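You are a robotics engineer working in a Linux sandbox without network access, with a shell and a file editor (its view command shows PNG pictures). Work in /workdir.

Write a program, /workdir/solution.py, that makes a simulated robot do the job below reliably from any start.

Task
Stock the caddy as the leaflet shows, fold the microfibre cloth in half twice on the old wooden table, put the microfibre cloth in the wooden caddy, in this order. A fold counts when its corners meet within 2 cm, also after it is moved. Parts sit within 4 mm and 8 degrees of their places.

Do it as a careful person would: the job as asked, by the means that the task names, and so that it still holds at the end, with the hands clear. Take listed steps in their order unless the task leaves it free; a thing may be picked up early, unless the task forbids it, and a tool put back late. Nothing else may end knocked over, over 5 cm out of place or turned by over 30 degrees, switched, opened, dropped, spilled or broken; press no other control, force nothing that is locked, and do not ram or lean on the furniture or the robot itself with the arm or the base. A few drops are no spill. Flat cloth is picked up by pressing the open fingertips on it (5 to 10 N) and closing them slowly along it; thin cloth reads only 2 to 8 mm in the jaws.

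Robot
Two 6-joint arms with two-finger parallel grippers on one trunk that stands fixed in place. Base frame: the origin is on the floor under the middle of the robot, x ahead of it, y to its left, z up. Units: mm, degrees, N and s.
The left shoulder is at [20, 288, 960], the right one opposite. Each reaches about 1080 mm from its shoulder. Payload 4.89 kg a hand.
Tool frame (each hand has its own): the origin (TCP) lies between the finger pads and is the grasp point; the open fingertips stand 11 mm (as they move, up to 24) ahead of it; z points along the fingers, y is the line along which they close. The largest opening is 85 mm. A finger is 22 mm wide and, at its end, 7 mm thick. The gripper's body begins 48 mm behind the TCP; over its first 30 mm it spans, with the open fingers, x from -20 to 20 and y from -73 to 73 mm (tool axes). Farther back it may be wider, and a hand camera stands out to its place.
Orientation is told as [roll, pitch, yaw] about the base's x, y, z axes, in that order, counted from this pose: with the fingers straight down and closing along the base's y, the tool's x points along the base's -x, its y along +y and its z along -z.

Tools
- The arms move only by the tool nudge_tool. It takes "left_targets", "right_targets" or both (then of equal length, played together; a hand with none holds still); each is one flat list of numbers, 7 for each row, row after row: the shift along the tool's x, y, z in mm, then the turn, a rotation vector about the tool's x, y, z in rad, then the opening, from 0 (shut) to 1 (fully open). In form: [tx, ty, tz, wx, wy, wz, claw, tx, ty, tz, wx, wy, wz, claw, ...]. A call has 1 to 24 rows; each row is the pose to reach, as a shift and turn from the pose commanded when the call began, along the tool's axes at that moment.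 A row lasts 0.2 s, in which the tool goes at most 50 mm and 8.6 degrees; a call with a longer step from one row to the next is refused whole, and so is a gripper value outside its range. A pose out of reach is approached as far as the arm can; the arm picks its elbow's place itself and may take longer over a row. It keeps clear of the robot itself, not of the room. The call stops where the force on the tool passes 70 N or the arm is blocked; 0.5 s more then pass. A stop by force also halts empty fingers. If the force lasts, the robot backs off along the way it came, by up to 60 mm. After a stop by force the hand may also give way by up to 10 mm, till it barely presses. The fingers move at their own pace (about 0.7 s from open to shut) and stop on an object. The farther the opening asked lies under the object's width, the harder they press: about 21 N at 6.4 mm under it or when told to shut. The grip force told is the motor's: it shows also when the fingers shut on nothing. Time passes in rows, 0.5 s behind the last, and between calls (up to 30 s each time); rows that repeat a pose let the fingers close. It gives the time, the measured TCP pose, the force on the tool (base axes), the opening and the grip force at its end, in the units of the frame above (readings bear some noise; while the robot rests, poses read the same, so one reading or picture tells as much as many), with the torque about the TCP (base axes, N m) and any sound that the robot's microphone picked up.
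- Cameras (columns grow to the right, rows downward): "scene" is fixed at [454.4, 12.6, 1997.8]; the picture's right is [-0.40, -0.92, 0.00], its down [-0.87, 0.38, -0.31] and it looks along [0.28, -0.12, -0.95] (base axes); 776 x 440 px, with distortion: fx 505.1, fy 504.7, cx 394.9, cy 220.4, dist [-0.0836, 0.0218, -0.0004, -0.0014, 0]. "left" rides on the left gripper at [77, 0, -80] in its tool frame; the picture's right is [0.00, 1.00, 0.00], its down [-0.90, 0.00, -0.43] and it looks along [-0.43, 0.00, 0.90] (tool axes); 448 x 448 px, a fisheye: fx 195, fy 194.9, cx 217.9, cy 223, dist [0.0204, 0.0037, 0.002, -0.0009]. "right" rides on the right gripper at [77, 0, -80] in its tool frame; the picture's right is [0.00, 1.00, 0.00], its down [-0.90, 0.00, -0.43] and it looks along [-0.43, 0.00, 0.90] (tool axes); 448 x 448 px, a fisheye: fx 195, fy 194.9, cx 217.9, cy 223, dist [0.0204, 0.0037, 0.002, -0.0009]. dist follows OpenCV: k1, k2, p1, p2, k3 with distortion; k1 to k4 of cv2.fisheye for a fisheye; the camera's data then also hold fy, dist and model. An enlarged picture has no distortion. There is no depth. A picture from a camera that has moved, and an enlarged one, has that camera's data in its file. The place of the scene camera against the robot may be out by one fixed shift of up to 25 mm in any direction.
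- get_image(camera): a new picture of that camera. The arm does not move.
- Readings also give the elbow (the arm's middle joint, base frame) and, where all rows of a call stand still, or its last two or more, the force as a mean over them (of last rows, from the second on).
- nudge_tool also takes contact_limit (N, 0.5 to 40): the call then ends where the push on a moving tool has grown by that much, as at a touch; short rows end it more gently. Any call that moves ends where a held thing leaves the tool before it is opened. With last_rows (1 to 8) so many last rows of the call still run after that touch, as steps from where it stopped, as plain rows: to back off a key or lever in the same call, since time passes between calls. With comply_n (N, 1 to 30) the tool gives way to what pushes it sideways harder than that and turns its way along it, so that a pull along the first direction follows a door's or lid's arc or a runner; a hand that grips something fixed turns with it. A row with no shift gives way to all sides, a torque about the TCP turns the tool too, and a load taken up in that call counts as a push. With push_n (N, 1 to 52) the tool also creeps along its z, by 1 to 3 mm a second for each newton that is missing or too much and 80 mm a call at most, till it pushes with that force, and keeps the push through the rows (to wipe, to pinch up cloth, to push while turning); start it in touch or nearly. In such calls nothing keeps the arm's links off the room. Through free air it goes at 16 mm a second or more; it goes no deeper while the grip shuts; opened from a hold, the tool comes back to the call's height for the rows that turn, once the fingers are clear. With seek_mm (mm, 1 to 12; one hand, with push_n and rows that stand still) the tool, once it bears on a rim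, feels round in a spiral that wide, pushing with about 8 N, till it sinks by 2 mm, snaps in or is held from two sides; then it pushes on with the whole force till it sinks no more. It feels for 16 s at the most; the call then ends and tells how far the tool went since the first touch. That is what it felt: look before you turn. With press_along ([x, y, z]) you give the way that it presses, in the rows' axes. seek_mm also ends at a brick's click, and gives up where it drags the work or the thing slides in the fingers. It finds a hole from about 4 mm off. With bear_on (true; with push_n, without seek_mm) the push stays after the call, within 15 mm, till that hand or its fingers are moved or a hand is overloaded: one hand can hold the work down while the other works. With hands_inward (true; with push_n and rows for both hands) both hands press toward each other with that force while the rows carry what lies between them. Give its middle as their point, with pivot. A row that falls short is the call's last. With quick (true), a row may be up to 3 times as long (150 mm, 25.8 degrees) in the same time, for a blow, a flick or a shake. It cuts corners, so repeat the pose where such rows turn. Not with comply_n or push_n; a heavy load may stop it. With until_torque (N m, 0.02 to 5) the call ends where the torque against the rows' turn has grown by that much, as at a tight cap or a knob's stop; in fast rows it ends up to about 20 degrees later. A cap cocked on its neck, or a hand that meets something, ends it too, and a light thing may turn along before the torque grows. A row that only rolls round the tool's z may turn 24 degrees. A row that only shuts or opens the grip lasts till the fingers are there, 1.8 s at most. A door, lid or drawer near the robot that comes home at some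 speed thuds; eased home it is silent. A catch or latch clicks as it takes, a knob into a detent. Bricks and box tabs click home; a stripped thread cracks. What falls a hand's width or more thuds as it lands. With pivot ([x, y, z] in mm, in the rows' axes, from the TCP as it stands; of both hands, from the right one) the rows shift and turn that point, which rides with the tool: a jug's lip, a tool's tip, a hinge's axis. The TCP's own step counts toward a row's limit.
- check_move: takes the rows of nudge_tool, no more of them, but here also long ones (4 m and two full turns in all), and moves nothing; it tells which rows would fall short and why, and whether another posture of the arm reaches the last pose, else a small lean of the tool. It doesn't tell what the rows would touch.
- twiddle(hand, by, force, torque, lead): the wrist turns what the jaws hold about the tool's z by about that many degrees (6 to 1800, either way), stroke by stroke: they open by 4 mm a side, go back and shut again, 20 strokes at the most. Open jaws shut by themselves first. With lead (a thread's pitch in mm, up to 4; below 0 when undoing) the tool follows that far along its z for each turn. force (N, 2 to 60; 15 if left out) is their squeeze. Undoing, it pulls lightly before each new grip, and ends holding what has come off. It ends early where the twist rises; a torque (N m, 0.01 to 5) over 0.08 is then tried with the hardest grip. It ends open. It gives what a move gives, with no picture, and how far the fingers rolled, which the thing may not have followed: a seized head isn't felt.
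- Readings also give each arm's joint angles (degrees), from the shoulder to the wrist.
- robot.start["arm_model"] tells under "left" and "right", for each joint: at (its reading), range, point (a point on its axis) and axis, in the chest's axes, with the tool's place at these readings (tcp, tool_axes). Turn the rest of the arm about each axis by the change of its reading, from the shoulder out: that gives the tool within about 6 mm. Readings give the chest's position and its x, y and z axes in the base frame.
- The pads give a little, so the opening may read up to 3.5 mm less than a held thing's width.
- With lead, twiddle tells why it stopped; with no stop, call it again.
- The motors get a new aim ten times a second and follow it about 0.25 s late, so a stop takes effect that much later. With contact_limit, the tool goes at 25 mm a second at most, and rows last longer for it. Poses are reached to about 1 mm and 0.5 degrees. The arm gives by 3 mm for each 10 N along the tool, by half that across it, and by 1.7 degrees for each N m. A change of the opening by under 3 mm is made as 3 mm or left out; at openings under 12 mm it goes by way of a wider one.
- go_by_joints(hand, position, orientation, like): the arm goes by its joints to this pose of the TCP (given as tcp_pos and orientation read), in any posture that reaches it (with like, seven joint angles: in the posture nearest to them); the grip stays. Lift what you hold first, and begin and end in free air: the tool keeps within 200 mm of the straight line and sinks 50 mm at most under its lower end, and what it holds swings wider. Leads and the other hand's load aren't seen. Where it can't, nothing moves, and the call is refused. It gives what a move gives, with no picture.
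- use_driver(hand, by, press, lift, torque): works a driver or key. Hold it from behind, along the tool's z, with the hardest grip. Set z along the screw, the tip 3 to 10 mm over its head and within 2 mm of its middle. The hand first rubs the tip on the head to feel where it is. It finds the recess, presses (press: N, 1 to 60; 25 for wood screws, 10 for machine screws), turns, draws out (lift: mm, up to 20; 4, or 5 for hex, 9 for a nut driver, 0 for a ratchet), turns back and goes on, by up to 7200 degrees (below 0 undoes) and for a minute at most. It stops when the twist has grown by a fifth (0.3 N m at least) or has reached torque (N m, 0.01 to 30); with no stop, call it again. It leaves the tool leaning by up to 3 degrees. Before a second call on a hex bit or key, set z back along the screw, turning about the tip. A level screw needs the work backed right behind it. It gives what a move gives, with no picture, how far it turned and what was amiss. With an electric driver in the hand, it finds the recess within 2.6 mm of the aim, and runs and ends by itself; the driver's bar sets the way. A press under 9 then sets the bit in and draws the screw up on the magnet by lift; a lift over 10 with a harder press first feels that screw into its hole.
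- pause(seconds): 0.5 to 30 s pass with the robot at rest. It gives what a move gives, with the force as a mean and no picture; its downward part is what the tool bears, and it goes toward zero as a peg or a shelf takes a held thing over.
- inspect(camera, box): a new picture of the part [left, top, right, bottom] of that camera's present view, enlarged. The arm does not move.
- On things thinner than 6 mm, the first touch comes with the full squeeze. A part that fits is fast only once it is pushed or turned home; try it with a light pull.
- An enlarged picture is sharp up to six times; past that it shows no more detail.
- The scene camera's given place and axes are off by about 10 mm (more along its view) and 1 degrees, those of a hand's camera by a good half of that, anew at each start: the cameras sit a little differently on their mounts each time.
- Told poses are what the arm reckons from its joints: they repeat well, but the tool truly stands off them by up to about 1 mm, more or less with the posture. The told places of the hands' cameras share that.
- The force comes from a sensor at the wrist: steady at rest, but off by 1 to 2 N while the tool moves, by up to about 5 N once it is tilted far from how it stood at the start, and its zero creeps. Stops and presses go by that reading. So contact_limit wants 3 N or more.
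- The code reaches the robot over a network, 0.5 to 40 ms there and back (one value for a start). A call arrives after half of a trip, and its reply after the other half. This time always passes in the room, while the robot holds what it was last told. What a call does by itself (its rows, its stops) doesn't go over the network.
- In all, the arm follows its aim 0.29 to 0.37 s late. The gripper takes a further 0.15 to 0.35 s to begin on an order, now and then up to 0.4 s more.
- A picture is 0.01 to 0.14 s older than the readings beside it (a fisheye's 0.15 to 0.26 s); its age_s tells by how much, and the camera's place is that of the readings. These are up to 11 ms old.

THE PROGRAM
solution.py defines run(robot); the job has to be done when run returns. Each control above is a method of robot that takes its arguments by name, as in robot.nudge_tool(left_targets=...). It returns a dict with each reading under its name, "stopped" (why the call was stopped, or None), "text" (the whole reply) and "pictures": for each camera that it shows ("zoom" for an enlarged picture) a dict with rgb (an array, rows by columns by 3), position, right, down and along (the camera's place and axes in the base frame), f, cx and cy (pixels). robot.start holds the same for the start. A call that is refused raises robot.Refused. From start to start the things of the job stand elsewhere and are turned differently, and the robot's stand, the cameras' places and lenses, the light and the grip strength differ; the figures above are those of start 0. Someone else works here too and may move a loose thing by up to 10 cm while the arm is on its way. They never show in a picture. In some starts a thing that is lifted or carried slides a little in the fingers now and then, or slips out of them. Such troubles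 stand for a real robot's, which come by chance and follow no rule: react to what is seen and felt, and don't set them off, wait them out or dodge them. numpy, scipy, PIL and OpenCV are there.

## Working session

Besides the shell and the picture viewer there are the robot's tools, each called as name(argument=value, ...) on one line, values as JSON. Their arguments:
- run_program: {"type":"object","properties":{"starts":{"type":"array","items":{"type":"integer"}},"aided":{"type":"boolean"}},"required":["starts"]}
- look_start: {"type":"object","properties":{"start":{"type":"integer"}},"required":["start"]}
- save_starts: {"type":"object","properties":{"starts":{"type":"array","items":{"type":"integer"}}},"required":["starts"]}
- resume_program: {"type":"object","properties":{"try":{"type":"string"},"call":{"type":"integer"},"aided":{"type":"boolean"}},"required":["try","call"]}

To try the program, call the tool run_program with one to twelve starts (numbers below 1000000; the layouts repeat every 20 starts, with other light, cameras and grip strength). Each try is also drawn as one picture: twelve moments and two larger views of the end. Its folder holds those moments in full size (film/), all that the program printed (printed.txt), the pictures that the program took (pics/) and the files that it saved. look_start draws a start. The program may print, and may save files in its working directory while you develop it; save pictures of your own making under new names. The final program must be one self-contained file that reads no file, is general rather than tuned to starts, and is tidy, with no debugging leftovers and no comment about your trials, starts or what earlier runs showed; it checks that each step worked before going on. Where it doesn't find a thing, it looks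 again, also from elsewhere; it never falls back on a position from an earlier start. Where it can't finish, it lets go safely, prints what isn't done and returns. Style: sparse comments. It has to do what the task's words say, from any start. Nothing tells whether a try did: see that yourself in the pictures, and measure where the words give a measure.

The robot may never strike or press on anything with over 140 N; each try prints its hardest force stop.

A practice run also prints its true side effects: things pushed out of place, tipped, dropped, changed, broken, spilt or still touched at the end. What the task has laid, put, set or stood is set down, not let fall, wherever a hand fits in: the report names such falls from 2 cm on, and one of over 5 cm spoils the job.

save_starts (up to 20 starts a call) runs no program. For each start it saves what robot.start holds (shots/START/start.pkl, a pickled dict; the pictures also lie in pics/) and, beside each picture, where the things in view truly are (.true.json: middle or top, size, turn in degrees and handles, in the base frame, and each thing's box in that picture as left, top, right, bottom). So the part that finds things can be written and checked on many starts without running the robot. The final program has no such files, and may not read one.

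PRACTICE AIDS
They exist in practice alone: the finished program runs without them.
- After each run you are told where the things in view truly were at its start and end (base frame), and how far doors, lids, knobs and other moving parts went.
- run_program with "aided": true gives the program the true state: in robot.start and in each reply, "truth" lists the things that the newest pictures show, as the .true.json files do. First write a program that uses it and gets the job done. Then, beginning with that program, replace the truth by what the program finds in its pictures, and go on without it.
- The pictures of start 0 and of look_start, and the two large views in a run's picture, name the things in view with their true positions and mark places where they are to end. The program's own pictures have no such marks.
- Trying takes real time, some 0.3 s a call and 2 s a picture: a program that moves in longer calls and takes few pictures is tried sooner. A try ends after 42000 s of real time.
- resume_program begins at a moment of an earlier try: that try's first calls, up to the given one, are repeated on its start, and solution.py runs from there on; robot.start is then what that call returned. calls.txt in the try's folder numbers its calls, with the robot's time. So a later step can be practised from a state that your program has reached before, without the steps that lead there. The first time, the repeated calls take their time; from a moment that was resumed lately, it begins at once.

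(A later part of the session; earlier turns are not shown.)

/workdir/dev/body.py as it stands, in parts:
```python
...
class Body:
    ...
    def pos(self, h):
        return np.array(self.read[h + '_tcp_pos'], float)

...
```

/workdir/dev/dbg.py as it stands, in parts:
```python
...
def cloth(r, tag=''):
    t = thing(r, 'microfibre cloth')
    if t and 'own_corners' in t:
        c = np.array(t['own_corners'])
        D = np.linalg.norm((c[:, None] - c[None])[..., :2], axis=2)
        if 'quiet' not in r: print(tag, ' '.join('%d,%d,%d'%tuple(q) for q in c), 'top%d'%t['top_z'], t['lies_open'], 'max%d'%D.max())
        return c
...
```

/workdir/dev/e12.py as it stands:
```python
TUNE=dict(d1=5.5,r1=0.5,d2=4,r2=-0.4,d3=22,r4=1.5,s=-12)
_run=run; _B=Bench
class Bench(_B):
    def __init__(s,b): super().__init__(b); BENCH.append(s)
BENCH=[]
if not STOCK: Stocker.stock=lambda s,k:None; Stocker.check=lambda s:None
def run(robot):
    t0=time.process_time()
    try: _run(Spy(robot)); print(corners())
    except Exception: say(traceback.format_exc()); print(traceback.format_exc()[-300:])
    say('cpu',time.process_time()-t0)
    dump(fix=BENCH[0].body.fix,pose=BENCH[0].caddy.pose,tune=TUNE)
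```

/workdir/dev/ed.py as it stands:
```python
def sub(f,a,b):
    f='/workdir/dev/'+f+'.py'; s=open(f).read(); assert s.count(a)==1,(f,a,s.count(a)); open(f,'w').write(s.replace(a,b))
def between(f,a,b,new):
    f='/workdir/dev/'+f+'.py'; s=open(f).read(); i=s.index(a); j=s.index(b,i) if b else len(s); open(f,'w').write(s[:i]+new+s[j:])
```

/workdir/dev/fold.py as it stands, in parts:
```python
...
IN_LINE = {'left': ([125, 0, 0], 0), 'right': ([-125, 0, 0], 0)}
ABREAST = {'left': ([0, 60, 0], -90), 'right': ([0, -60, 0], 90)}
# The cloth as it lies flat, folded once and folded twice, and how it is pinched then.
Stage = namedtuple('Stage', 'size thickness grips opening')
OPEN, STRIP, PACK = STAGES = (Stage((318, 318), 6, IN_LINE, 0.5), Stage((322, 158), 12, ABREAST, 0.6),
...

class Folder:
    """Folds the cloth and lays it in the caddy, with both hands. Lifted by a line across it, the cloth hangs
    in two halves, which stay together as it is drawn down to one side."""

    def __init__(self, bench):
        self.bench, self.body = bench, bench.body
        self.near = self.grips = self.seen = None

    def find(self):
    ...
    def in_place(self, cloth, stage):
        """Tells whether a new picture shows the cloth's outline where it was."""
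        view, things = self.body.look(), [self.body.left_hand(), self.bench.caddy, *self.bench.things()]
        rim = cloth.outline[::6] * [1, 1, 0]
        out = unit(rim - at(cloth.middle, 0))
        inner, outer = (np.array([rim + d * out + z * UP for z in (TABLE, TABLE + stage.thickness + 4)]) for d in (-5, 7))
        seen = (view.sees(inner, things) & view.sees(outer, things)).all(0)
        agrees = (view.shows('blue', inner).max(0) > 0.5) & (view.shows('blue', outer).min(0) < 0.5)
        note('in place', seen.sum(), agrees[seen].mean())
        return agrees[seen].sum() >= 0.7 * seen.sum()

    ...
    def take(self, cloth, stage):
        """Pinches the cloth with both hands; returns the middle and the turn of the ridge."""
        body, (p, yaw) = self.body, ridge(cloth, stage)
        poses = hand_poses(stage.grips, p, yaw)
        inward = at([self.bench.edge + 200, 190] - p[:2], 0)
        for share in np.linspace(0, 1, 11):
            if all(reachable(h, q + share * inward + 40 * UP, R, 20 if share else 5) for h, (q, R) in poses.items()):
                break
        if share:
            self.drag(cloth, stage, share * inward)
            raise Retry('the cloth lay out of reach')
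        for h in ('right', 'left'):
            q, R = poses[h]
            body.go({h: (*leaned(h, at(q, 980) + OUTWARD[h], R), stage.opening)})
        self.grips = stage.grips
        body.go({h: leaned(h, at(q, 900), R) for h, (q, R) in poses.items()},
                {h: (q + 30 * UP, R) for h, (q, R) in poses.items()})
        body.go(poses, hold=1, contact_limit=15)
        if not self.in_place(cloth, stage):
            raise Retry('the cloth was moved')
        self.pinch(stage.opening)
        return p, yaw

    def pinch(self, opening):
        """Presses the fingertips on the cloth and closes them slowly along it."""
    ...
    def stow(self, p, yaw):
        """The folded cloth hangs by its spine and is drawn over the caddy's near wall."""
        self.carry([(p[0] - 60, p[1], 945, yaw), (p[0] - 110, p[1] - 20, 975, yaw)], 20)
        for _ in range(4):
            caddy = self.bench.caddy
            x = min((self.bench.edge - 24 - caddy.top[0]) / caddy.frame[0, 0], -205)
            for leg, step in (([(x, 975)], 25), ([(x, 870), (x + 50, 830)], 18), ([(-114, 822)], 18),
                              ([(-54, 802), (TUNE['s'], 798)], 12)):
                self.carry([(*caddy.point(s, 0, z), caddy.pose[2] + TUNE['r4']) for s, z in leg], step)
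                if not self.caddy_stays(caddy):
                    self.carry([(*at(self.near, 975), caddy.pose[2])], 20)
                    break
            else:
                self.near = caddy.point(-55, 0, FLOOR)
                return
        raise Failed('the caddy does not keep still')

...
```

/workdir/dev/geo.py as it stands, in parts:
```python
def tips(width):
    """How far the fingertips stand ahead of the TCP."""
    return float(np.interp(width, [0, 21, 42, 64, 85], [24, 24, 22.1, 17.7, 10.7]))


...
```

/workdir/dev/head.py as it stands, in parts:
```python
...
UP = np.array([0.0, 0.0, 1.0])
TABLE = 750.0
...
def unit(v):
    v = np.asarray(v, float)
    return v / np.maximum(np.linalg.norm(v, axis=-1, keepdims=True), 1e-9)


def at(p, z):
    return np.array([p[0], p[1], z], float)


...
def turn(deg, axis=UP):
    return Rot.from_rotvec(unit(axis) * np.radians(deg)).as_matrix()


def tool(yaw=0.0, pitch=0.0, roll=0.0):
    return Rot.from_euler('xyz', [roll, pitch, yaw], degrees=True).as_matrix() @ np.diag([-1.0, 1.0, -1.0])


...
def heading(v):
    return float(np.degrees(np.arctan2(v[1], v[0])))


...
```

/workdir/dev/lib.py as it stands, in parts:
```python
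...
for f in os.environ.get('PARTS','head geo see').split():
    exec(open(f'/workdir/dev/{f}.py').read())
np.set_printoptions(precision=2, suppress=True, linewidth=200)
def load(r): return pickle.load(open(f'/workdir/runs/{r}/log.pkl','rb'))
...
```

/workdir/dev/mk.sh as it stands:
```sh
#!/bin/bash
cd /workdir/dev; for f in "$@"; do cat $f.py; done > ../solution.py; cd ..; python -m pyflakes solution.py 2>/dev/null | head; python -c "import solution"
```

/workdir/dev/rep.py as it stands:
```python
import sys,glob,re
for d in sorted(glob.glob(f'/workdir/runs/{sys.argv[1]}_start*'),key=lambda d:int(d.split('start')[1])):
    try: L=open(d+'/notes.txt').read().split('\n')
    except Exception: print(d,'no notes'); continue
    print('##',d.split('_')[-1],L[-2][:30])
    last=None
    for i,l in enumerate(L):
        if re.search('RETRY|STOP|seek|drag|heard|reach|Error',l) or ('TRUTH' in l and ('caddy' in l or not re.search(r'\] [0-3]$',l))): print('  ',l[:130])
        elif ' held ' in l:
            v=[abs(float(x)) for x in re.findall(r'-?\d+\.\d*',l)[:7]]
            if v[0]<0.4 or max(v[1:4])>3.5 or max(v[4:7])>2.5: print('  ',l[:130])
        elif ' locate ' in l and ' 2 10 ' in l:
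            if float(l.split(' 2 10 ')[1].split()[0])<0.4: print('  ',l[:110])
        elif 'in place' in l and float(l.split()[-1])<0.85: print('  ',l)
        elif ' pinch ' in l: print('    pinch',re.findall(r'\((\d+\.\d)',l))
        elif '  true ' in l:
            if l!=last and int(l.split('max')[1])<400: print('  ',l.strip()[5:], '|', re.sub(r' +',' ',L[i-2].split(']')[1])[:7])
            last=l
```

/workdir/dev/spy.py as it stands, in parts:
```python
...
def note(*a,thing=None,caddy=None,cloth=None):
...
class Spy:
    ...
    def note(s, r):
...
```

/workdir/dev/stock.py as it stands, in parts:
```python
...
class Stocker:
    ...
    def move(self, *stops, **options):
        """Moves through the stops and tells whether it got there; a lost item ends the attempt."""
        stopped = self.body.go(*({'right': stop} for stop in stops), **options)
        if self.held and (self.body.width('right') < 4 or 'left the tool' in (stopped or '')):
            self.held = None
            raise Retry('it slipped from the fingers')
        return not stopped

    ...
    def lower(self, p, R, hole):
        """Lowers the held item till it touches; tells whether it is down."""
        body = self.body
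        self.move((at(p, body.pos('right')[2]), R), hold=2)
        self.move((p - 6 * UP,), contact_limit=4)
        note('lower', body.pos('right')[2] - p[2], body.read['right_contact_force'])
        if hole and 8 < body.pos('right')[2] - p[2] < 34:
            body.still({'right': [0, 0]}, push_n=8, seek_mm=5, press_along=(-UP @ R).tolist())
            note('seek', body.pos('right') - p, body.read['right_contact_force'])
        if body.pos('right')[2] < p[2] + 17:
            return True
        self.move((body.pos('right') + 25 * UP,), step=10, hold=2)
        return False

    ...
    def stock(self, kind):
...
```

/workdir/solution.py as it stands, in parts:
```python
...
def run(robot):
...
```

```bash
cd /workdir && for d in runs/021_start*; do echo $d; grep -B7 ' seek ' $d/notes.txt | grep -E 'held|seek|caddy|reference|lower' | cut -c1-170; done; grep -h ' held ' runs/02[01]_start*/notes.txt | wc -l
```

```text
runs/021_start100
100   220 caddy 0.91 [ 730.2 -177.8   -0.5  779.3] err [ 0.2  0.2 -0.5]
101   220 held 0.79 [-0.3  0.3  0.2] [-0.1 -0.1  0. ] [ 913.9 -298.5  828.2] tilt 0.30 err [ 0.9  0.5 -0.8] 0
103   229 caddy 0.92 [ 730.4 -177.7   -0.4  779.3] err [ 0.4  0.3 -0.4]
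104   229 held 0.78 [-0.3  0.9  0.4] [-0.2 -0.3  0. ] [ 868.4 -178.7  859. ] tilt 0.20 err [ 1.4  0.3 -0. ] 0
106   232 lower 22.70 [0.2, -0.4, -1.2]
107   251 seek [ 4.4 -1.9 -1.9] [-1.6, 6.7, 6.1]
runs/021_start102
120   266 caddy 0.86 [ 629.9 -244.5   -0.8  779.5] err [-1.1  1.5  0.2]
121   266 held 0.70 [ 0.1 -1.7  0.3] [-0.2  0.6  0. ] [ 599.4 -271.5  828.8] tilt 0.20 err [-0.6  1.5 -0.2] 1
123   275 caddy 0.83 [ 629.5 -245.1   -1.   779.5] err [-1.5  0.9  0. ]
124   275 held 0.80 [ 0.4 -2.3 -0.4] [-0.1  0.4  0. ] [ 700.4 -169.6  853.7] tilt 0.20 err [-0.6  1.4 -0.3] 1
126   279 lower 22.10 [0.0, 0.0, -0.3]
127   297 seek [ 5.5 -2.2 -1.2] [1.8, 6.8, 7.5]
runs/021_start103
 75   184 caddy 0.77 [ 667.7 -184.5   -2.5  780. ] err [-0.3 -0.5 -0.5]
 76   184 held 0.81 [ 1.4 -0.8 -0.3] [-0.  0. -0.] [ 733.6 -264.   886.2] tilt 0.20 err [ 1.6 -0.   0.2] 0
 78   190 lower 22.80 [1.8, 0.3, 0.0]
 79   209    TRUTH moved wooden caddy [668.0, -184.0, 765.0] [668.0, -189.0, 765.0] 0
 79   209 seek [-1.6 -5.6  0.2] [7.4, 0.0, 7.3]
 97   252 caddy 0.78 [ 668.3 -188.7   -4.2  780. ] err [ 0.3  0.3 -0.2]
 98   252 held 0.82 [-0.1 -0.  -0.6] [ 0.1  0.1 -0. ] [ 847.3 -283.5  828.4] tilt 0.20 err [ 1.3  0.5 -0.6] 0
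100   259 caddy 0.80 [ 667.9 -188.8   -4.   780. ] err [-0.1  0.2  0. ]
101   259 held 0.80 [-0.   0.  -0.1] [-0. -0. -0.] [ 806.2 -196.9  858.9] tilt 0.30 err [ 1.2  0.1 -0.1] 0
103   263 lower 23.70 [0.2, -0.4, 0.4]
104   269    STOP stopped in row 2 (right hand): it sank and bears again, or is held from two sides; the commanded pose is now t [808.2, -197.9, 868.4]
104   269 seek [ 2.7 -0.4 -0.2] [0.2, -0.7, 0.9]
runs/021_start108
 43    99 held 0.83 [-0.3  0.2  0.2] [-0.  0.  0.] [ 743.1 -129.7  825.7] tilt 0.00 err [ 0.1  0.3 -0.3] 0
 45   108 caddy 0.93 [688.  -44.   -0.5 780.4] err [ 1.  -1.  -0.5]
 46   108 held 0.90 [-0.3 -0.1 -0.2] [-0.  0.  0.] [809.9  13.1 826. ] tilt 0.00 err [-0.1  0.1  0. ] 0
 48   112 lower 22.40 [-0.2, 0.2, -1.0]
 49   131    TRUTH moved wooden caddy [687.0, -43.0, 765.0] [690.0, -36.0, 765.0] 0
 49   131 seek [ 5.6 -2.  -0.6] [-0.1, 6.4, 7.5]
 81   206 caddy 0.80 [690.3 -37.5  -4.3 780.4] err [ 0.3 -1.5 -0.3]
 82   206 held 0.75 [-0.5 -0.7  0.1] [ 0.5 -0.  -0.3] [ 752.5 -118.3  851.1] tilt 0.50 err [0.5 0.7 0.1] 1
 84   210 lower 22.30 [0.5, 1.1, -0.4]
 85   228    TRUTH moved wooden caddy [690.0, -36.0, 765.0] [696.0, -38.0, 765.0] 0
 85   228 seek [ 5.8 -1.8  0.1] [0.2, 8.8, 8.4]
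runs/021_start112
runs/021_start115
 77   179 caddy 0.74 [641.5 -95.1   0.4 778.4] err [ 0.5 -1.1  0.4]
 78   179 held 0.72 [-0.3 -2.2 -0.1] [-0.1 -0.   0. ] [ 710.  -170.9  850.8] tilt 0.20 err [-0.  -0.9 -0.2] 0
 80   183 lower 22.20 [0.2, -0.6, -0.3]
 81   202    TRUTH moved wooden caddy [641.0, -94.0, 765.0] [643.0, -98.0, 765.0] 0
 81   202 seek [-2.  -5.1  0.1] [7.4, -2.0, 9.2]
runs/021_start117
 82   195 caddy 0.56 [ 696.3 -102.1   -0.1  779.4] err [ 0.3 -0.1 -0.1]
 83   195 held 0.80 [-0.  -0.7 -0.4] [ 0. -0. -0.] [ 765.8 -176.7  850.6] tilt 0.40 err [ 1.8  0.3 -0.4] 0
 85   198 caddy 0.70 [ 695.7 -102.    -0.1  779.4] err [-0.3  0.  -0.1]
 86   198 held 0.80 [-0.4 -0.7  0.1] [ 0. -0. -0.] [ 765.8 -176.8  880.5] tilt 0.40 err [1.8 0.2 0.5] 0
 88   204 lower 21.70 [1.0, 0.2, -0.4]
 89   222 seek [-1.  -5.5  0.2] [6.7, 0.3, 9.2]
runs/021_start118
101   222 caddy 0.74 [ 766.4 -142.     1.9  779.8] err [ 0.4 -0.  -0.1]
102   222 held 0.76 [-0.3  0.1 -1.1] [-0.2 -0.4 -0. ] [820.9 -97.  859.9] tilt 0.10 err [ 0.9 -0.  -0.1] 0
104   230 caddy 0.74 [ 766.  -142.1    1.9  779.8] err [ 0.  -0.1 -0.1]
105   230 held 0.54 [ 4.  -0.5  0.1] [-2.5 -0.  -0.5] [ 905.1 -136.   858.4] tilt 1.70 err [1.1 1.  0.4] 0
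107   234 lower 24.34 [-0.2, 0.1, -0.2]
108   241    STOP stopped in row 2 (right hand): it sank and bears again, or is held from two sides; the commanded pose is now t [901.8, -135.5, 868.6]
108   241 seek [0.5 2.5 0.9] [-0.2, -0.1, 0.7]
141
```

```bash
cd /workdir && cat dev/t_fold.py; python dev/t_fold.py 020 021 022 2>&1 | cut -c1-220
```

```text
import os,glob; os.environ['PARTS']='head geo see items scene'
exec(open('/workdir/dev/lib.py').read())
def cl(e):
    t=[t for t in e['truth'] or [] if 'cloth' in t['name']]
    return np.array(t[0]['own_corners']) if t else None
for r in sys.argv[1:]:
  for d in sorted(glob.glob(f'/workdir/runs/{r}_start*')):
    L,T=load(d.split('/')[-1]); P=[e for e in L if e['left'][0][2]<800 and 35<e['w']<60]
    if len(P)<3: continue
    out=[d.split('start')[1]]
    e=P[0]; c=cl(e); fl=0
    nl,nr,fr,fl=c; u=unit(at(fr+fl-nr-nl,0)); v=np.cross(UP,u); M=c.mean(0)
    out+=['f1 off far %.1f near %.1f'%((e['left'][0]-M)@v,(e['p']-M)@v)]
    c=cl(P[1]); out+=['-> far',(c[2]-c[3])[:2],'near',(c[1]-c[0])[:2]]
    M=c.mean(0); u=unit(at(c[2]+c[3]-c[0]-c[1],0)); v=np.cross(UP,u)
    out+=['f2 off L %.1f R %.1f lat %.0f'%((P[1]['left'][0]-M)@u,(P[1]['p']-M)@u,(P[1]['p']-M)@v)]
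    c=cl(P[2])[[2,3,0,1]]; out+=[' '.join('%d,%d'%tuple(q[:2]) for q in c-c[1])]
    out+=['| f3 %.0f %.0f lat %.0f'%(P[2]['left'][0][0]-c[:,0].mean(),P[2]['p'][0]-c[:,0].mean(),P[2]['p'][1]-c[:,1].mean())]
    c=cl(L[-1])[[2,3,0,1]]; out+=[' '.join('%d,%d'%tuple(q[:2]) for q in c-c[1])]
    print(*out)
14 f1 off far -3.9 near -6.3 -> far [7. 1.] near [7. 4.] f2 off L -4.6 R -6.8 lat 19 4,-5 0,0 -4,-9 6,-8 | f3 137 136 lat 14 2,-3 0,0 -2,-8 8,-7
19 f1 off far -5.1 near -6.5 -> far [8. 6.] near [8. 4.] f2 off L -6.7 R -7.7 lat 19 4,3 0,0 -3,-5 8,-4 | f3 140 140 lat 10 2,2 0,0 -1,-7 9,-8
100 f1 off far -5.3 near -7.1 -> far [ 5. -1.] near [5. 6.] f2 off L -2.1 R -1.9 lat 16 8,-7 0,0 -7,-4 0,-1 | f3 136 139 lat 16 6,-8 0,0 -6,-2 4,-1
102 f1 off far -3.5 near -4.8 -> far [ 4. -3.] near [6. 2.] f2 off L -1.7 R -4.0 lat 18 8,-8 0,0 -5,-8 3,-10 | f3 135 136 lat 11 4,-7 0,0 -2,-10 7,-12
103 f1 off far -5.6 near -7.9 -> far [9. 7.] near [10.  2.] f2 off L -2.9 R -2.5 lat 19 7,-6 0,0 -8,-1 2,-2 | f3 136 137 lat 11 -17,8 0,0 -7,0 3,-2
108 f1 off far -7.1 near -6.9 -> far [ 8. 10.] near [9. 6.] f2 off L -5.0 R -2.8 lat 17 5,4 0,0 -8,0 1,4 | f3 134 137 lat 12 -15,20 0,0 -9,-1 2,0
112 f1 off far -5.3 near -7.6 -> far [5. 2.] near [6. 7.] f2 off L -2.1 R -1.5 lat 16 8,-5 0,0 -7,-5 1,-1 | f3 135 138 lat 15 1,-3 0,0 -5,0 4,5
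115 f1 off far -8.2 near -8.6 -> far [10. 14.] near [10.  4.] f2 off L -5.8 R -6.0 lat 16 2,7 0,0 -5,-1 6,2 | f3 136 138 lat 12 -18,21 0,0 -5,1 10,2
117 f1 off far -5.4 near -7.6 -> far [8. 5.] near [8. 5.] f2 off L -1.8 R -1.4 lat 18 7,-5 0,0 -9,-7 1,-4 | f3 142 139 lat 11 2,-3 0,0 -8,-4 4,-2
118 f1 off far -6.7 near -7.5 -> far [ 9. 10.] near [10.  4.] f2 off L -2.3 R -1.2 lat 19 6,0 0,0 -9,0 0,2 | f3 136 138 lat 16 -19,16 0,0 -10,1 2,3
```

```bash
cd /workdir && cat > dev/t_fold2.py <<'E'
import os,glob; os.environ['PARTS']='head geo see items scene'
exec(open('/workdir/dev/lib.py').read())
def cl(e):
    t=[t for t in e['truth'] or [] if 'cloth' in t['name']]
    return np.array(t[0]['own_corners']) if t else None
for r in sys.argv[1:]:
  for d in sorted(glob.glob(f'/workdir/runs/{r}_start*')):
    L,T=load(d.split('/')[-1]); I=[i for i,e in enumerate(L) if e['left'][0][2]<800 and 35<e['w']<60]; P=[L[i] for i in I]
    if len(P)<2: continue
    out=[d.split('start')[1]]
    e=P[0]; c=cl(e)
    nl,nr,fr,fl=c; u=unit(at(fr+fl-nr-nl,0)); v=np.cross(UP,u); M=c.mean(0)
    a,b=(e['left'][0]-M)@v,(e['p']-M)@v
    out+=['f1 d %.1f r %.1f'%(-(a+b)/2,np.degrees((a-b)/250))]
    c=cl(P[1]); out+=['-> far %d,%d'%tuple((c[2]-c[3])[:2]),'near %d,%d'%tuple((c[1]-c[0])[:2])]
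    M=c.mean(0); u=unit(at(c[2]+c[3]-c[0]-c[1],0)); v=np.cross(UP,u)
    a,b=(P[1]['left'][0]-M)@u,(P[1]['p']-M)@u
    out+=['| f2 d %.1f r %.1f lat %.0f yaw %.1f'%(-(a+b)/2,np.degrees((b-a)/120),(P[1]['p']-M)@v,heading(u))]
    c=cl(L[I[1]+1])[[2,3,0,1]]; out+=[' '.join('%d,%d'%tuple(q[:2]) for q in c-c[1]),'max %d'%cdist(c[:,:2],c[:,:2]).max(),'3d %d'%cdist(c,c).max()]
    print(*out)
E
python dev/t_fold2.py 020 021 022 2>&1 | cut -c1-220
```

```text
14 f1 d 5.1 r 0.5 -> far 7,1 near 7,4 | f2 d 5.7 r -1.0 lat 19 yaw -0.6 4,-5 0,0 -4,-9 6,-8 max 10 3d 17
19 f1 d 5.8 r 0.3 -> far 8,6 near 8,4 | f2 d 7.2 r -0.4 lat 19 yaw -0.2 4,3 0,0 -3,-5 8,-4 max 11 3d 19
100 f1 d 6.2 r 0.4 -> far 5,-1 near 5,6 | f2 d 2.0 r 0.1 lat 16 yaw -0.4 8,-7 0,0 -7,-4 0,-1 max 15 3d 19
102 f1 d 4.2 r 0.3 -> far 4,-3 near 6,2 | f2 d 2.8 r -1.1 lat 18 yaw 0.4 8,-8 0,0 -5,-8 3,-10 max 13 3d 17
103 f1 d 6.7 r 0.5 -> far 9,7 near 10,2 | f2 d 2.7 r 0.2 lat 19 yaw -1.0 7,-6 0,0 -8,-1 2,-2 max 15 3d 19
108 f1 d 7.0 r -0.0 -> far 8,10 near 9,6 | f2 d 3.9 r 1.1 lat 17 yaw 0.0 5,4 0,0 -8,0 1,4 max 13 3d 17
112 f1 d 6.5 r 0.5 -> far 5,2 near 6,7 | f2 d 1.8 r 0.3 lat 16 yaw 0.4 8,-5 0,0 -7,-5 1,-1 max 15 3d 18
115 f1 d 8.4 r 0.1 -> far 10,14 near 10,4 | f2 d 5.9 r -0.1 lat 16 yaw -0.5 2,7 0,0 -5,-1 6,2 max 11 3d 19
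117 f1 d 6.5 r 0.5 -> far 8,5 near 8,5 | f2 d 1.6 r 0.2 lat 18 yaw 0.0 7,-5 0,0 -9,-7 1,-4 max 16 3d 18
118 f1 d 7.1 r 0.2 -> far 9,10 near 10,4 | f2 d 1.7 r 0.6 lat 19 yaw -0.4 6,0 0,0 -9,0 0,2 max 15 3d 18
120 f1 d 5.6 r 0.4 -> far 7,2 near 6,5 | f2 d 2.6 r -0.2 lat 15 yaw -0.4 9,-7 0,0 -6,-4 2,-3 max 15 3d 19
122 f1 d 4.3 r 0.5 -> far 6,-1 near 6,2 | f2 d 4.5 r -0.1 lat 17 yaw -0.3 9,-8 0,0 -4,-3 4,-4 max 13 3d 19
123 f1 d 3.1 r 0.0 -> far 8,-1 near 9,-3 | f2 d 3.3 r -0.6 lat 18 yaw -0.2 2,-4 0,0 -5,-7 5,-13 max 13 3d 20
124 f1 d 2.8 r 0.7 -> far 3,-6 near 5,-1 | f2 d 0.9 r -1.4 lat 18 yaw 0.1 9,-12 0,0 -5,-17 4,-20 max 20 3d 23
125 f1 d 4.3 r 0.4 -> far 4,-3 near 5,1 | f2 d 3.7 r -1.1 lat 17 yaw -0.4 8,-9 0,0 -5,-5 4,-8 max 13 3d 18
126 f1 d 4.4 r 0.3 -> far 10,3 near 9,0 | f2 d 4.8 r -0.9 lat 18 yaw -1.2 3,-4 0,0 -5,-3 5,-6 max 10 3d 18
129 f1 d 6.5 r 0.7 -> far 7,1 near 8,3 | f2 d 2.2 r -0.5 lat 15 yaw -0.4 8,-8 0,0 -7,-5 1,-5 max 15 3d 19
130 f1 d 5.9 r 0.6 -> far 6,-1 near 6,5 | f2 d 1.9 r -0.3 lat 16 yaw 0.0 9,-7 0,0 -6,-9 2,-7 max 15 3d 18
131 f1 d 6.2 r 0.3 -> far 7,4 near 8,2 | f2 d 3.1 r 0.0 lat 17 yaw -0.4 8,-7 0,0 -6,-3 2,-3 max 14 3d 19
132 f1 d 4.4 r 0.1 -> far 8,-1 near 9,0 | f2 d 3.1 r -0.7 lat 18 yaw -0.1 8,-9 0,0 -6,-13 5,-17 max 17 3d 21
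133 f1 d 5.1 r 0.1 -> far 8,1 near 7,0 | f2 d 2.1 r -0.2 lat 17 yaw -1.0 6,-6 0,0 -9,-5 0,-7 max 15 3d 18
135 f1 d 5.5 r 0.5 -> far 6,-2 near 7,4 | f2 d 3.4 r -0.7 lat 15 yaw 0.4 10,-9 0,0 -4,-7 5,-6 max 14 3d 17
```

```bash
cd /workdir && grep -h TRIAL runs/022_start*/notes.txt | awk '{$1="";$2="";print}' | sort -k2,2n | cut -c1-175; for d in runs/021_start*; do echo $d $(grep ' pinch ' $d/notes.txt | tail -1); done
```

```text
  TRIAL 0 0 0 [13, 11] drawn [18 19 22 25] hang [ 0 0 -4 -22] | 9,-7 0,0 -6,-4 2,-3 > 4,-5 0,0 -2,-3 7,-4 max 15 9
  TRIAL 0 0 6 [13, 10] drawn [19 19 22 25] hang [ -7 0 -2 -20] | 8,-8 0,0 -7,-5 1,-5 > 6,-9 0,0 -5,-5 5,-7 max 15 11
  TRIAL 0 1 5 [14, 11] drawn [17 17 19 23] hang [ 41 0 -2 -24] | -16,1 0,0 -7,7 2,5 > -38,21 0,0 -3,5 9,1 max 18 51
  TRIAL 0 1 7 [16, 14] drawn [18 18 19 21] hang [ 23 0 9 -11] | -21,5 0,0 -11,-4 -2,-4 > -21,5 0,0 -12,-1 -3,-3 max 21 21
  TRIAL 0 2 4 [14, 14] drawn [16 17 17 20] hang [ 29 0 3 -17] | -20,7 0,0 -3,-6 7,-11 > -25,8 0,0 -6,0 6,-5 max 32 33
  TRIAL 0 2 8 [13, 12] drawn [17 18 19 20] hang [ 19 0 4 -15] | -11,4 0,0 -5,-3 6,-6 > -12,6 0,0 -5,1 6,-3 max 19 20
  TRIAL 0 3 3 [13, 12] drawn [18 19 21 23] hang [ 20 0 3 -17] | -13,4 0,0 -5,-17 7,-24 > -16,5 0,0 -3,-16 9,-24 max 34 38
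  TRIAL 0 3 9 [14, 12] drawn [16 17 20 21] hang [11 0 9 -9] | 8,-12 0,0 -13,-6 -3,-11 > -7,-4 0,0 -13,-5 -2,-12 max 21 13
  TRIAL 1 0 1 [13, 12] drawn [4 4 5 6] hang [ 0 0 2 -12] | 9,-8 0,0 -4,-3 4,-4 > -2,-7 0,0 -5,3 4,3 max 13 11
  TRIAL 1 0 7 [14, 13] drawn [2 3 3 5] hang [ 29 0 7 -12] | 9,-7 0,0 -6,-9 2,-7 > -21,5 0,0 -11,-4 -2,-4 max 15 21
  TRIAL 1 1 0 [11, 11] drawn [3 3 3 6] hang [ 5 0 -2 -21] | 4,-5 0,0 -2,-3 7,-4 > 2,-6 0,0 -3,2 8,1 max 9 11
  TRIAL 1 1 8 [12, 11] drawn [3 3 3 6] hang [ 17 0 3 -17] | -7,0 0,0 -4,-6 3,-6 > -11,4 0,0 -5,-3 6,-6 max 11 19
  TRIAL 1 2 5 [14, 13] drawn [2 3 3 7] hang [ 56 0 -3 -31] | -38,21 0,0 -3,5 9,1 > -57,34 0,0 -2,4 14,-3 max 51 80
  TRIAL 1 2 9 [14, 12] drawn [4 4 5 7] hang [ -8 0 7 -11] | 12,-14 0,0 -10,-10 -1,-16 > 8,-12 0,0 -13,-6 -3,-11 max 22 21
  TRIAL 1 3 10 [11, 11] drawn [3 3 5 6] hang [ 50 0 12 -17] | -21,8 0,0 -14,-2 5,-11 > -43,18 0,0 -16,2 3,-8 max 32 52
  TRIAL 1 3 4 [13, 14] drawn [2 1 3 6] hang [ 63 0 5 -17] | -25,8 0,0 -6,0 6,-5 > -56,32 0,0 -9,7 -1,2 max 33 64
  TRIAL 2 0 2 [15, 11] drawn [-1 -1 -1 1] hang [ -1 0 -2 -19] | 2,-4 0,0 -5,-7 5,-13 > 2,-9 0,0 -3,-10 8,-16 max 13 17
  TRIAL 2 0 8 [12, 10] drawn [1 1 2 3] hang [ 4 0 2 -13] | 8,-7 0,0 -6,-3 2,-3 > -7,0 0,0 -4,-6 3,-6 max 14 11
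  TRIAL 2 1 1 [16, 15] drawn [-2 -1 -1 1] hang [ 5 0 3 -14] | -2,-7 0,0 -5,3 4,3 > 0,-8 0,0 -5,6 5,6 max 11 14
  TRIAL 2 1 9 [16, 12] drawn [1 1 1 4] hang [-12 0 6 -10] | 11,-13 0,0 -9,-10 -1,-13 > 12,-14 0,0 -10,-10 -1,-16 max 20 22
  TRIAL 2 2 0 [14, 11] drawn [-1 0 1 3] hang [ 6 0 -1 -24] | 2,-6 0,0 -3,2 8,1 > 0,-6 0,0 -3,2 10,0 max 11 13
  TRIAL 2 2 10 [13, 10] drawn [1 1 1 4] hang [ 27 0 11 -16] | -10,-1 0,0 -12,-4 2,-10 > -21,8 0,0 -14,-2 5,-11 max 15 32
  TRIAL 2 3 11 [16, 12] drawn [-1 -1 -1 1] hang [ 19 0 2 -18] | -14,6 0,0 -4,-6 8,-11 > -13,6 0,0 -4,-6 13,-11 max 27 31
  TRIAL 2 3 5 [16, 12] drawn [-1 -1 1 2] hang [ 71 0 -2 -26] | -57,34 0,0 -2,4 14,-3 > -70,45 0,0 -5,5 10,-1 max 80 92
  TRIAL 3 0 3 [14, 10] drawn [0 1 1 2] hang [ 11 0 3 -12] | 9,-12 0,0 -5,-17 4,-20 > -8,-1 0,0 -7,-16 0,-21 max 20 21
  TRIAL 3 0 9 [13, 11] drawn [1 1 1 3] hang [ -7 0 4 -13] | 8,-9 0,0 -6,-13 5,-17 > 11,-13 0,0 -9,-10 -1,-13 max 17 20
  TRIAL 3 1 10 [11, 10] drawn [0 0 0 3] hang [ 16 0 8 -11] | 1,-5 0,0 -11,-5 0,-9 > -10,-1 0,0 -12,-4 2,-10 max 12 15
  TRIAL 3 1 2 [14, 10] drawn [0 0 1 2] hang [ 8 0 -1 -20] | 2,-9 0,0 -3,-10 8,-16 > -10,-1 0,0 -2,-8 8,-15 max 17 22
  TRIAL 3 2 1 [15, 13] drawn [-3 -3 -2 1] hang [ 12 0 1 -17] | 0,-8 0,0 -5,6 5,6 > -10,-1 0,0 -3,6 8,3 max 14 18
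  TRIAL 3 2 11 [12, 12] drawn [-2 -3 -2 0] hang [ 18 0 -1 -22] | 0,-5 0,0 -2,-8 11,-10 > -14,6 0,0 -4,-6 8,-11 max 14 27
  TRIAL 3 3 0 [11, 10] drawn [1 0 1 3] hang [ 23 0 2 -18] | 0,-6 0,0 -3,2 10,0 > -18,8 0,0 -4,2 9,-2 max 13 28
  TRIAL 3 3 6 [11, 10] drawn [2 1 2 4] hang [ 6 0 4 -16] | 1,-5 0,0 -4,-6 8,-10 > -13,1 0,0 -5,-6 7,-11 max 12 23
  TRIAL 4 0 10 [12, 11] drawn [17 17 18 20] hang [ 2 0 7 -10] | 6,-6 0,0 -9,-5 0,-7 > 1,-5 0,0 -11,-5 0,-9 max 15 12
  TRIAL 4 0 4 [16, 16] drawn [14 14 15 18] hang [ -3 0 2 -15] | 8,-9 0,0 -5,-5 4,-8 > 6,-9 0,0 -6,-5 5,-9 max 13 12
  TRIAL 4 1 11 [16, 14] drawn [15 16 16 19] hang [ 3 0 -3 -21] | 3,-9 0,0 0,-9 9,-10 > 0,-5 0,0 -2,-8 11,-10 max 13 14
  TRIAL 4 1 3 [15, 11] drawn [16 15 17 22] hang [ 10 0 2 -15] | -8,-1 0,0 -7,-16 0,-21 > -8,-1 0,0 -6,-16 6,-22 max 21 25
  TRIAL 4 2 2 [14, 12] drawn [17 17 18 21] hang [ 15 0 1 -15] | -10,-1 0,0 -2,-8 8,-15 > -11,-2 0,0 -4,-6 9,-13 max 22 22
  TRIAL 4 2 6 [13, 10] drawn [15 15 16 17] hang [ 4 0 0 -20] | 3,-7 0,0 -2,-7 10,-11 > 1,-5 0,0 -4,-6 8,-10 max 14 12
  TRIAL 4 3 1 [16, 15] drawn [16 15 16 18] hang [ 19 0 1 -19] | -10,-1 0,0 -3,6 8,3 > -17,3 0,0 -4,8 10,5 max 18 27
  TRIAL 4 3 7 [16, 14] drawn [14 15 15 19] hang [34 0 15 -5] | -28,9 0,0 -14,1 -5,-1 > -30,10 0,0 -16,3 -1,-1 max 29 31
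  TRIAL 5 0 11 [12, 12] drawn [-3 -2 -3 0] hang [ -3 0 -4 -22] | 10,-9 0,0 -4,-7 5,-6 > 3,-9 0,0 0,-9 9,-10 max 14 13
  TRIAL 5 0 5 [10, 9] drawn [-2 -2 -1 1] hang [ 23 0 3 -17] | 3,-4 0,0 -5,-3 5,-6 > -16,1 0,0 -7,7 2,5 max 10 18
  TRIAL 5 1 4 [12, 9] drawn [-3 -3 -1 0] hang [ 25 0 -1 -20] | 6,-9 0,0 -6,-5 5,-9 > -20,7 0,0 -3,-6 7,-11 max 12 32
  TRIAL 5 1 6 [12, 9] drawn [-1 -1 0 2] hang [ 0 0 -3 -22] | 6,-9 0,0 -5,-5 5,-7 > 3,-7 0,0 -2,-7 10,-11 max 11 14
  TRIAL 5 2 3 [11, 10] drawn [-2 -2 -1 0] hang [ 20 0 3 -16] | -8,-1 0,0 -6,-16 6,-22 > -13,4 0,0 -5,-17 7,-24 max 25 34
  TRIAL 5 2 7 [13, 12] drawn [-1 -2 -2 1] hang [ 34 0 9 -12] | -21,5 0,0 -12,-1 -3,-3 > -28,9 0,0 -14,1 -5,-1 max 21 29
  TRIAL 5 3 2 [11, 10] drawn [ 0 -1 0 2] hang [ 24 0 -2 -23] | -11,-2 0,0 -4,-6 9,-13 > -21,4 0,0 -3,-6 8,-15 max 22 34
  TRIAL 5 3 8 [11, 12] drawn [-3 -2 -2 -1] hang [ 16 0 2 -17] | -12,6 0,0 -5,1 6,-3 > -11,4 0,0 -6,5 6,1 max 20 17
runs/021_start100 177 406 pinch (11.5, 24.0, 785.3) (12.4, 23.1, 784.8)
runs/021_start102 176 419 pinch (16.0, 18.5, 785.5) (12.8, 19.7, 785.2)
runs/021_start103 175 441 pinch (12.0, 29.5, 784.8) (10.0, 43.6, 784.8)
runs/021_start108 168 422 pinch (15.6, 26.0, 786.0) (11.3, 31.2, 785.4)
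runs/021_start112 167 378 pinch (13.1, 16.9, 785.1) (12.8, 19.6, 785.7)
runs/021_start115 169 397 pinch (13.6, 25.6, 785.1) (11.2, 27.9, 785.6)
runs/021_start117 176 420 pinch (10.4, 35.7, 785.1) (12.0, 38.5, 786.4)
runs/021_start118 179 418 pinch (13.7, 27.4, 786.2) (12.9, 19.4, 785.3)
```

```bash
cd /workdir && cat dev/ed.py && cat > /tmp/e.py <<'E'
exec(open('/workdir/dev/ed.py').read())
f='/workdir/dev/fold.py'
between(f,"Stage = namedtuple","class Folder:",'''Stage = namedtuple('Stage', 'size thickness grips opening tilt')
OPEN = Stage((318, 318), 6, IN_LINE, 0.5, 0)
STRIP = Stage((322, 158), 12, ABREAST, 0.6, 0)
PACK = Stage((162, 162), 19, ABREAST, 0.6, 12)
STAGES = OPEN, STRIP, PACK


def hand_poses(grips, p, yaw, tilt=0):
    S = turn(yaw) @ turn(tilt, [0, 1, 0])
    return {h: (p + S @ offset, S @ tool(twist)) for h, (offset, twist) in grips.items()}


def ridge(cloth, stage):
    """The middle and the turn of the line to pinch. The offsets allow for the layers' sliding as they are laid.
    The twice folded cloth is taken round its spine, with the far fingers lower so that they catch the bottom layer."""
    _, near_right, far_right, far_left = cloth.corners
    if stage is OPEN:
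        p, yaw = cloth.middle + cloth.frame @ [0, -4.5, 0], cloth.yaw + 0.5
    elif stage is STRIP:
        yaw = heading(far_right - near_right)
        p = (near_right + far_right) / 2 + turn(yaw) @ [-6, 76, 0]
    else:
        yaw = heading(far_left - far_right) - 90
        p = (far_left + far_right) / 2 + turn(yaw) @ [-22, 0, 0]
    back = turn(yaw) @ turn(stage.tilt, [0, 1, 0]) @ UP
    return at(p, TABLE + stage.thickness + 1) + tips(85 * stage.opening) * back, yaw


''')
sub(f,"poses = hand_poses(stage.grips, p, yaw)","poses = hand_poses(stage.grips, p, yaw, stage.tilt)")
sub(f,"TUNE['s']","-12")
sub(f,"TUNE['r4']","1.5")
sub(f,"stage.thickness + 4)","stage.thickness + 6)")
f='/workdir/dev/stock.py'
sub(f,'''        if hole and 8 < body.pos('right')[2] - p[2] < 34:
            body.still''','''        if hole and 8 < body.pos('right')[2] - p[2] < 34:
            self.move((p - 2 * UP,), step=2, contact_limit=10)
            note('again', body.pos('right') - p, body.read['right_contact_force'])
        if hole and 17 < body.pos('right')[2] - p[2] < 34:
            body.still''')
E
python /tmp/e.py; sed -n 1,40p dev/fold.py; sed -i 's/^TUNE=.*/TUNE={}/' dev/e12.py; sed -i "s/RETRY|STOP|seek/RETRY|STOP|again|seek/" dev/rep.py
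```

```text
def sub(f,a,b):
    f='/workdir/dev/'+f+'.py'; s=open(f).read(); assert s.count(a)==1,(f,a,s.count(a)); open(f,'w').write(s.replace(a,b))
def between(f,a,b,new):
    f='/workdir/dev/'+f+'.py'; s=open(f).read(); i=s.index(a); j=s.index(b,i) if b else len(s); open(f,'w').write(s[:i]+new+s[j:])


# Where each hand pinches, from the middle of the ridge that the two raise, and its turn.
IN_LINE = {'left': ([125, 0, 0], 0), 'right': ([-125, 0, 0], 0)}
ABREAST = {'left': ([0, 60, 0], -90), 'right': ([0, -60, 0], 90)}
# The cloth as it lies flat, folded once and folded twice, and how it is pinched then.
Stage = namedtuple('Stage', 'size thickness grips opening')
OPEN, STRIP, PACK = STAGES = (Stage((318, 318), 6, IN_LINE, 0.5), Stage((322, 158), 12, ABREAST, 0.6),
                              Stage((162, 162), 24, ABREAST, 0.6))


def hand_poses(grips, p, yaw):
    return {h: (p + turn(yaw) @ offset, tool(yaw + twist)) for h, (offset, twist) in grips.items()}


def ridge(cloth, stage):
    """The middle and the turn of the line to pinch. The offsets allow for the layers' sliding as they are laid."""
    _, near_right, far_right, far_left = cloth.corners
    if stage is OPEN:
        p, yaw = cloth.middle + cloth.frame @ [0, -TUNE['d1'], 0], cloth.yaw + TUNE['r1']
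    elif stage is STRIP:
        yaw = heading(far_right - near_right)
        p, yaw = (near_right + far_right) / 2 + turn(yaw) @ [-TUNE['d2'], 76, 0], yaw + TUNE['r2']
    else:
        yaw = heading(far_left - far_right) - 90
        p = (far_left + far_right) / 2 + turn(yaw) @ [-TUNE['d3'], 0, 0]
    return at(p, TABLE + stage.thickness + tips(85 * stage.opening) + 1), yaw


class Folder:
    """Folds the cloth and lays it in the caddy, with both hands. Lifted by a line across it, the cloth hangs
    in two halves, which stay together as it is drawn down to one side."""

    def __init__(self, bench):
        self.bench, self.body = bench, bench.body
        self.near = self.grips = self.seen = None

    def find(self):
        """The cloth as it lies, seen whole from above, and its stage."""
        bench, body = self.bench, self.bodyTraceback (most recent call last):
  File "/tmp/e.py", line 3, in <module>
    between(f,"Stage = namedtuple","class Folder:",'''Stage = namedtuple('Stage', 'size thickness grips opening tilt')
    ~~~~~~~^^^^^^^^^^^^^^^^^^^^^^^^^^^^^^^^^^^^^^^^^^^^^^^^^^^^^^^^^^^^^^^^^^^^^^^^^^^^^^^^^^^^^^^^^^^^^^^^^^^^^^^^^^^
    OPEN = Stage((318, 318), 6, IN_LINE, 0.5, 0)
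    ^^^^^^^^^^^^^^^^^^^^^^^^^^^^^^^^^^^^^^^^^^^^
    ...<25 lines>...
    
    
    ''')
    ^^^^
  File "<string>", line 4, in between
FileNotFoundError: [Errno 2] No such file or directory: '/workdir/dev//workdir/dev/fold.py.py'
```

```bash
cd /workdir && sed -i "s#f='/workdir/dev/fold.py'#f='fold'#; s#f='/workdir/dev/stock.py'#f='stock'#" /tmp/e.py && python /tmp/e.py && cat > dev/final.py <<'E'
"""Builds the final solution.py: the modules without note() calls."""
import re,subprocess
src=''.join(open(f'/workdir/dev/{f}.py').read() for f in 'head geo see items scene body bench stock fold main'.split())
src=re.sub(r'(?m)^ *note\(.*\)\n','',src)
assert 'note(' not in src and 'TUNE' not in src
open('/workdir/solution.py','w').write(src)
print(subprocess.run('cd /workdir; python -m pyflakes solution.py; python -c "import solution"; wc -l solution.py; awk "length>120{print FILENAME,FNR,length}" solution.py',shell=True,capture_output=True,text=True))
E
python dev/final.py
```

```text
CompletedProcess(args='cd /workdir; python -m pyflakes solution.py; python -c "import solution"; wc -l solution.py; awk "length>120{print FILENAME,FNR,length}" solution.py', returncode=0, stdout='1521 solution.py\nsolution.py 227 122\nsolution.py 233 123\nsolution.py 327 122\nsolution.py 423 123\nsolution.py 600 121\nsolution.py 694 123\nsolution.py 785 124\nsolution.py 1061 121\nsolution.py 1132 125\nsolution.py 1360 122\n', stderr='
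python3.13: No module named pyflakes\n')
```

```bash
cd /workdir && dev/mk.sh head geo see items scene body bench stock fold main spy opt e12
```

```text
(no output)
```

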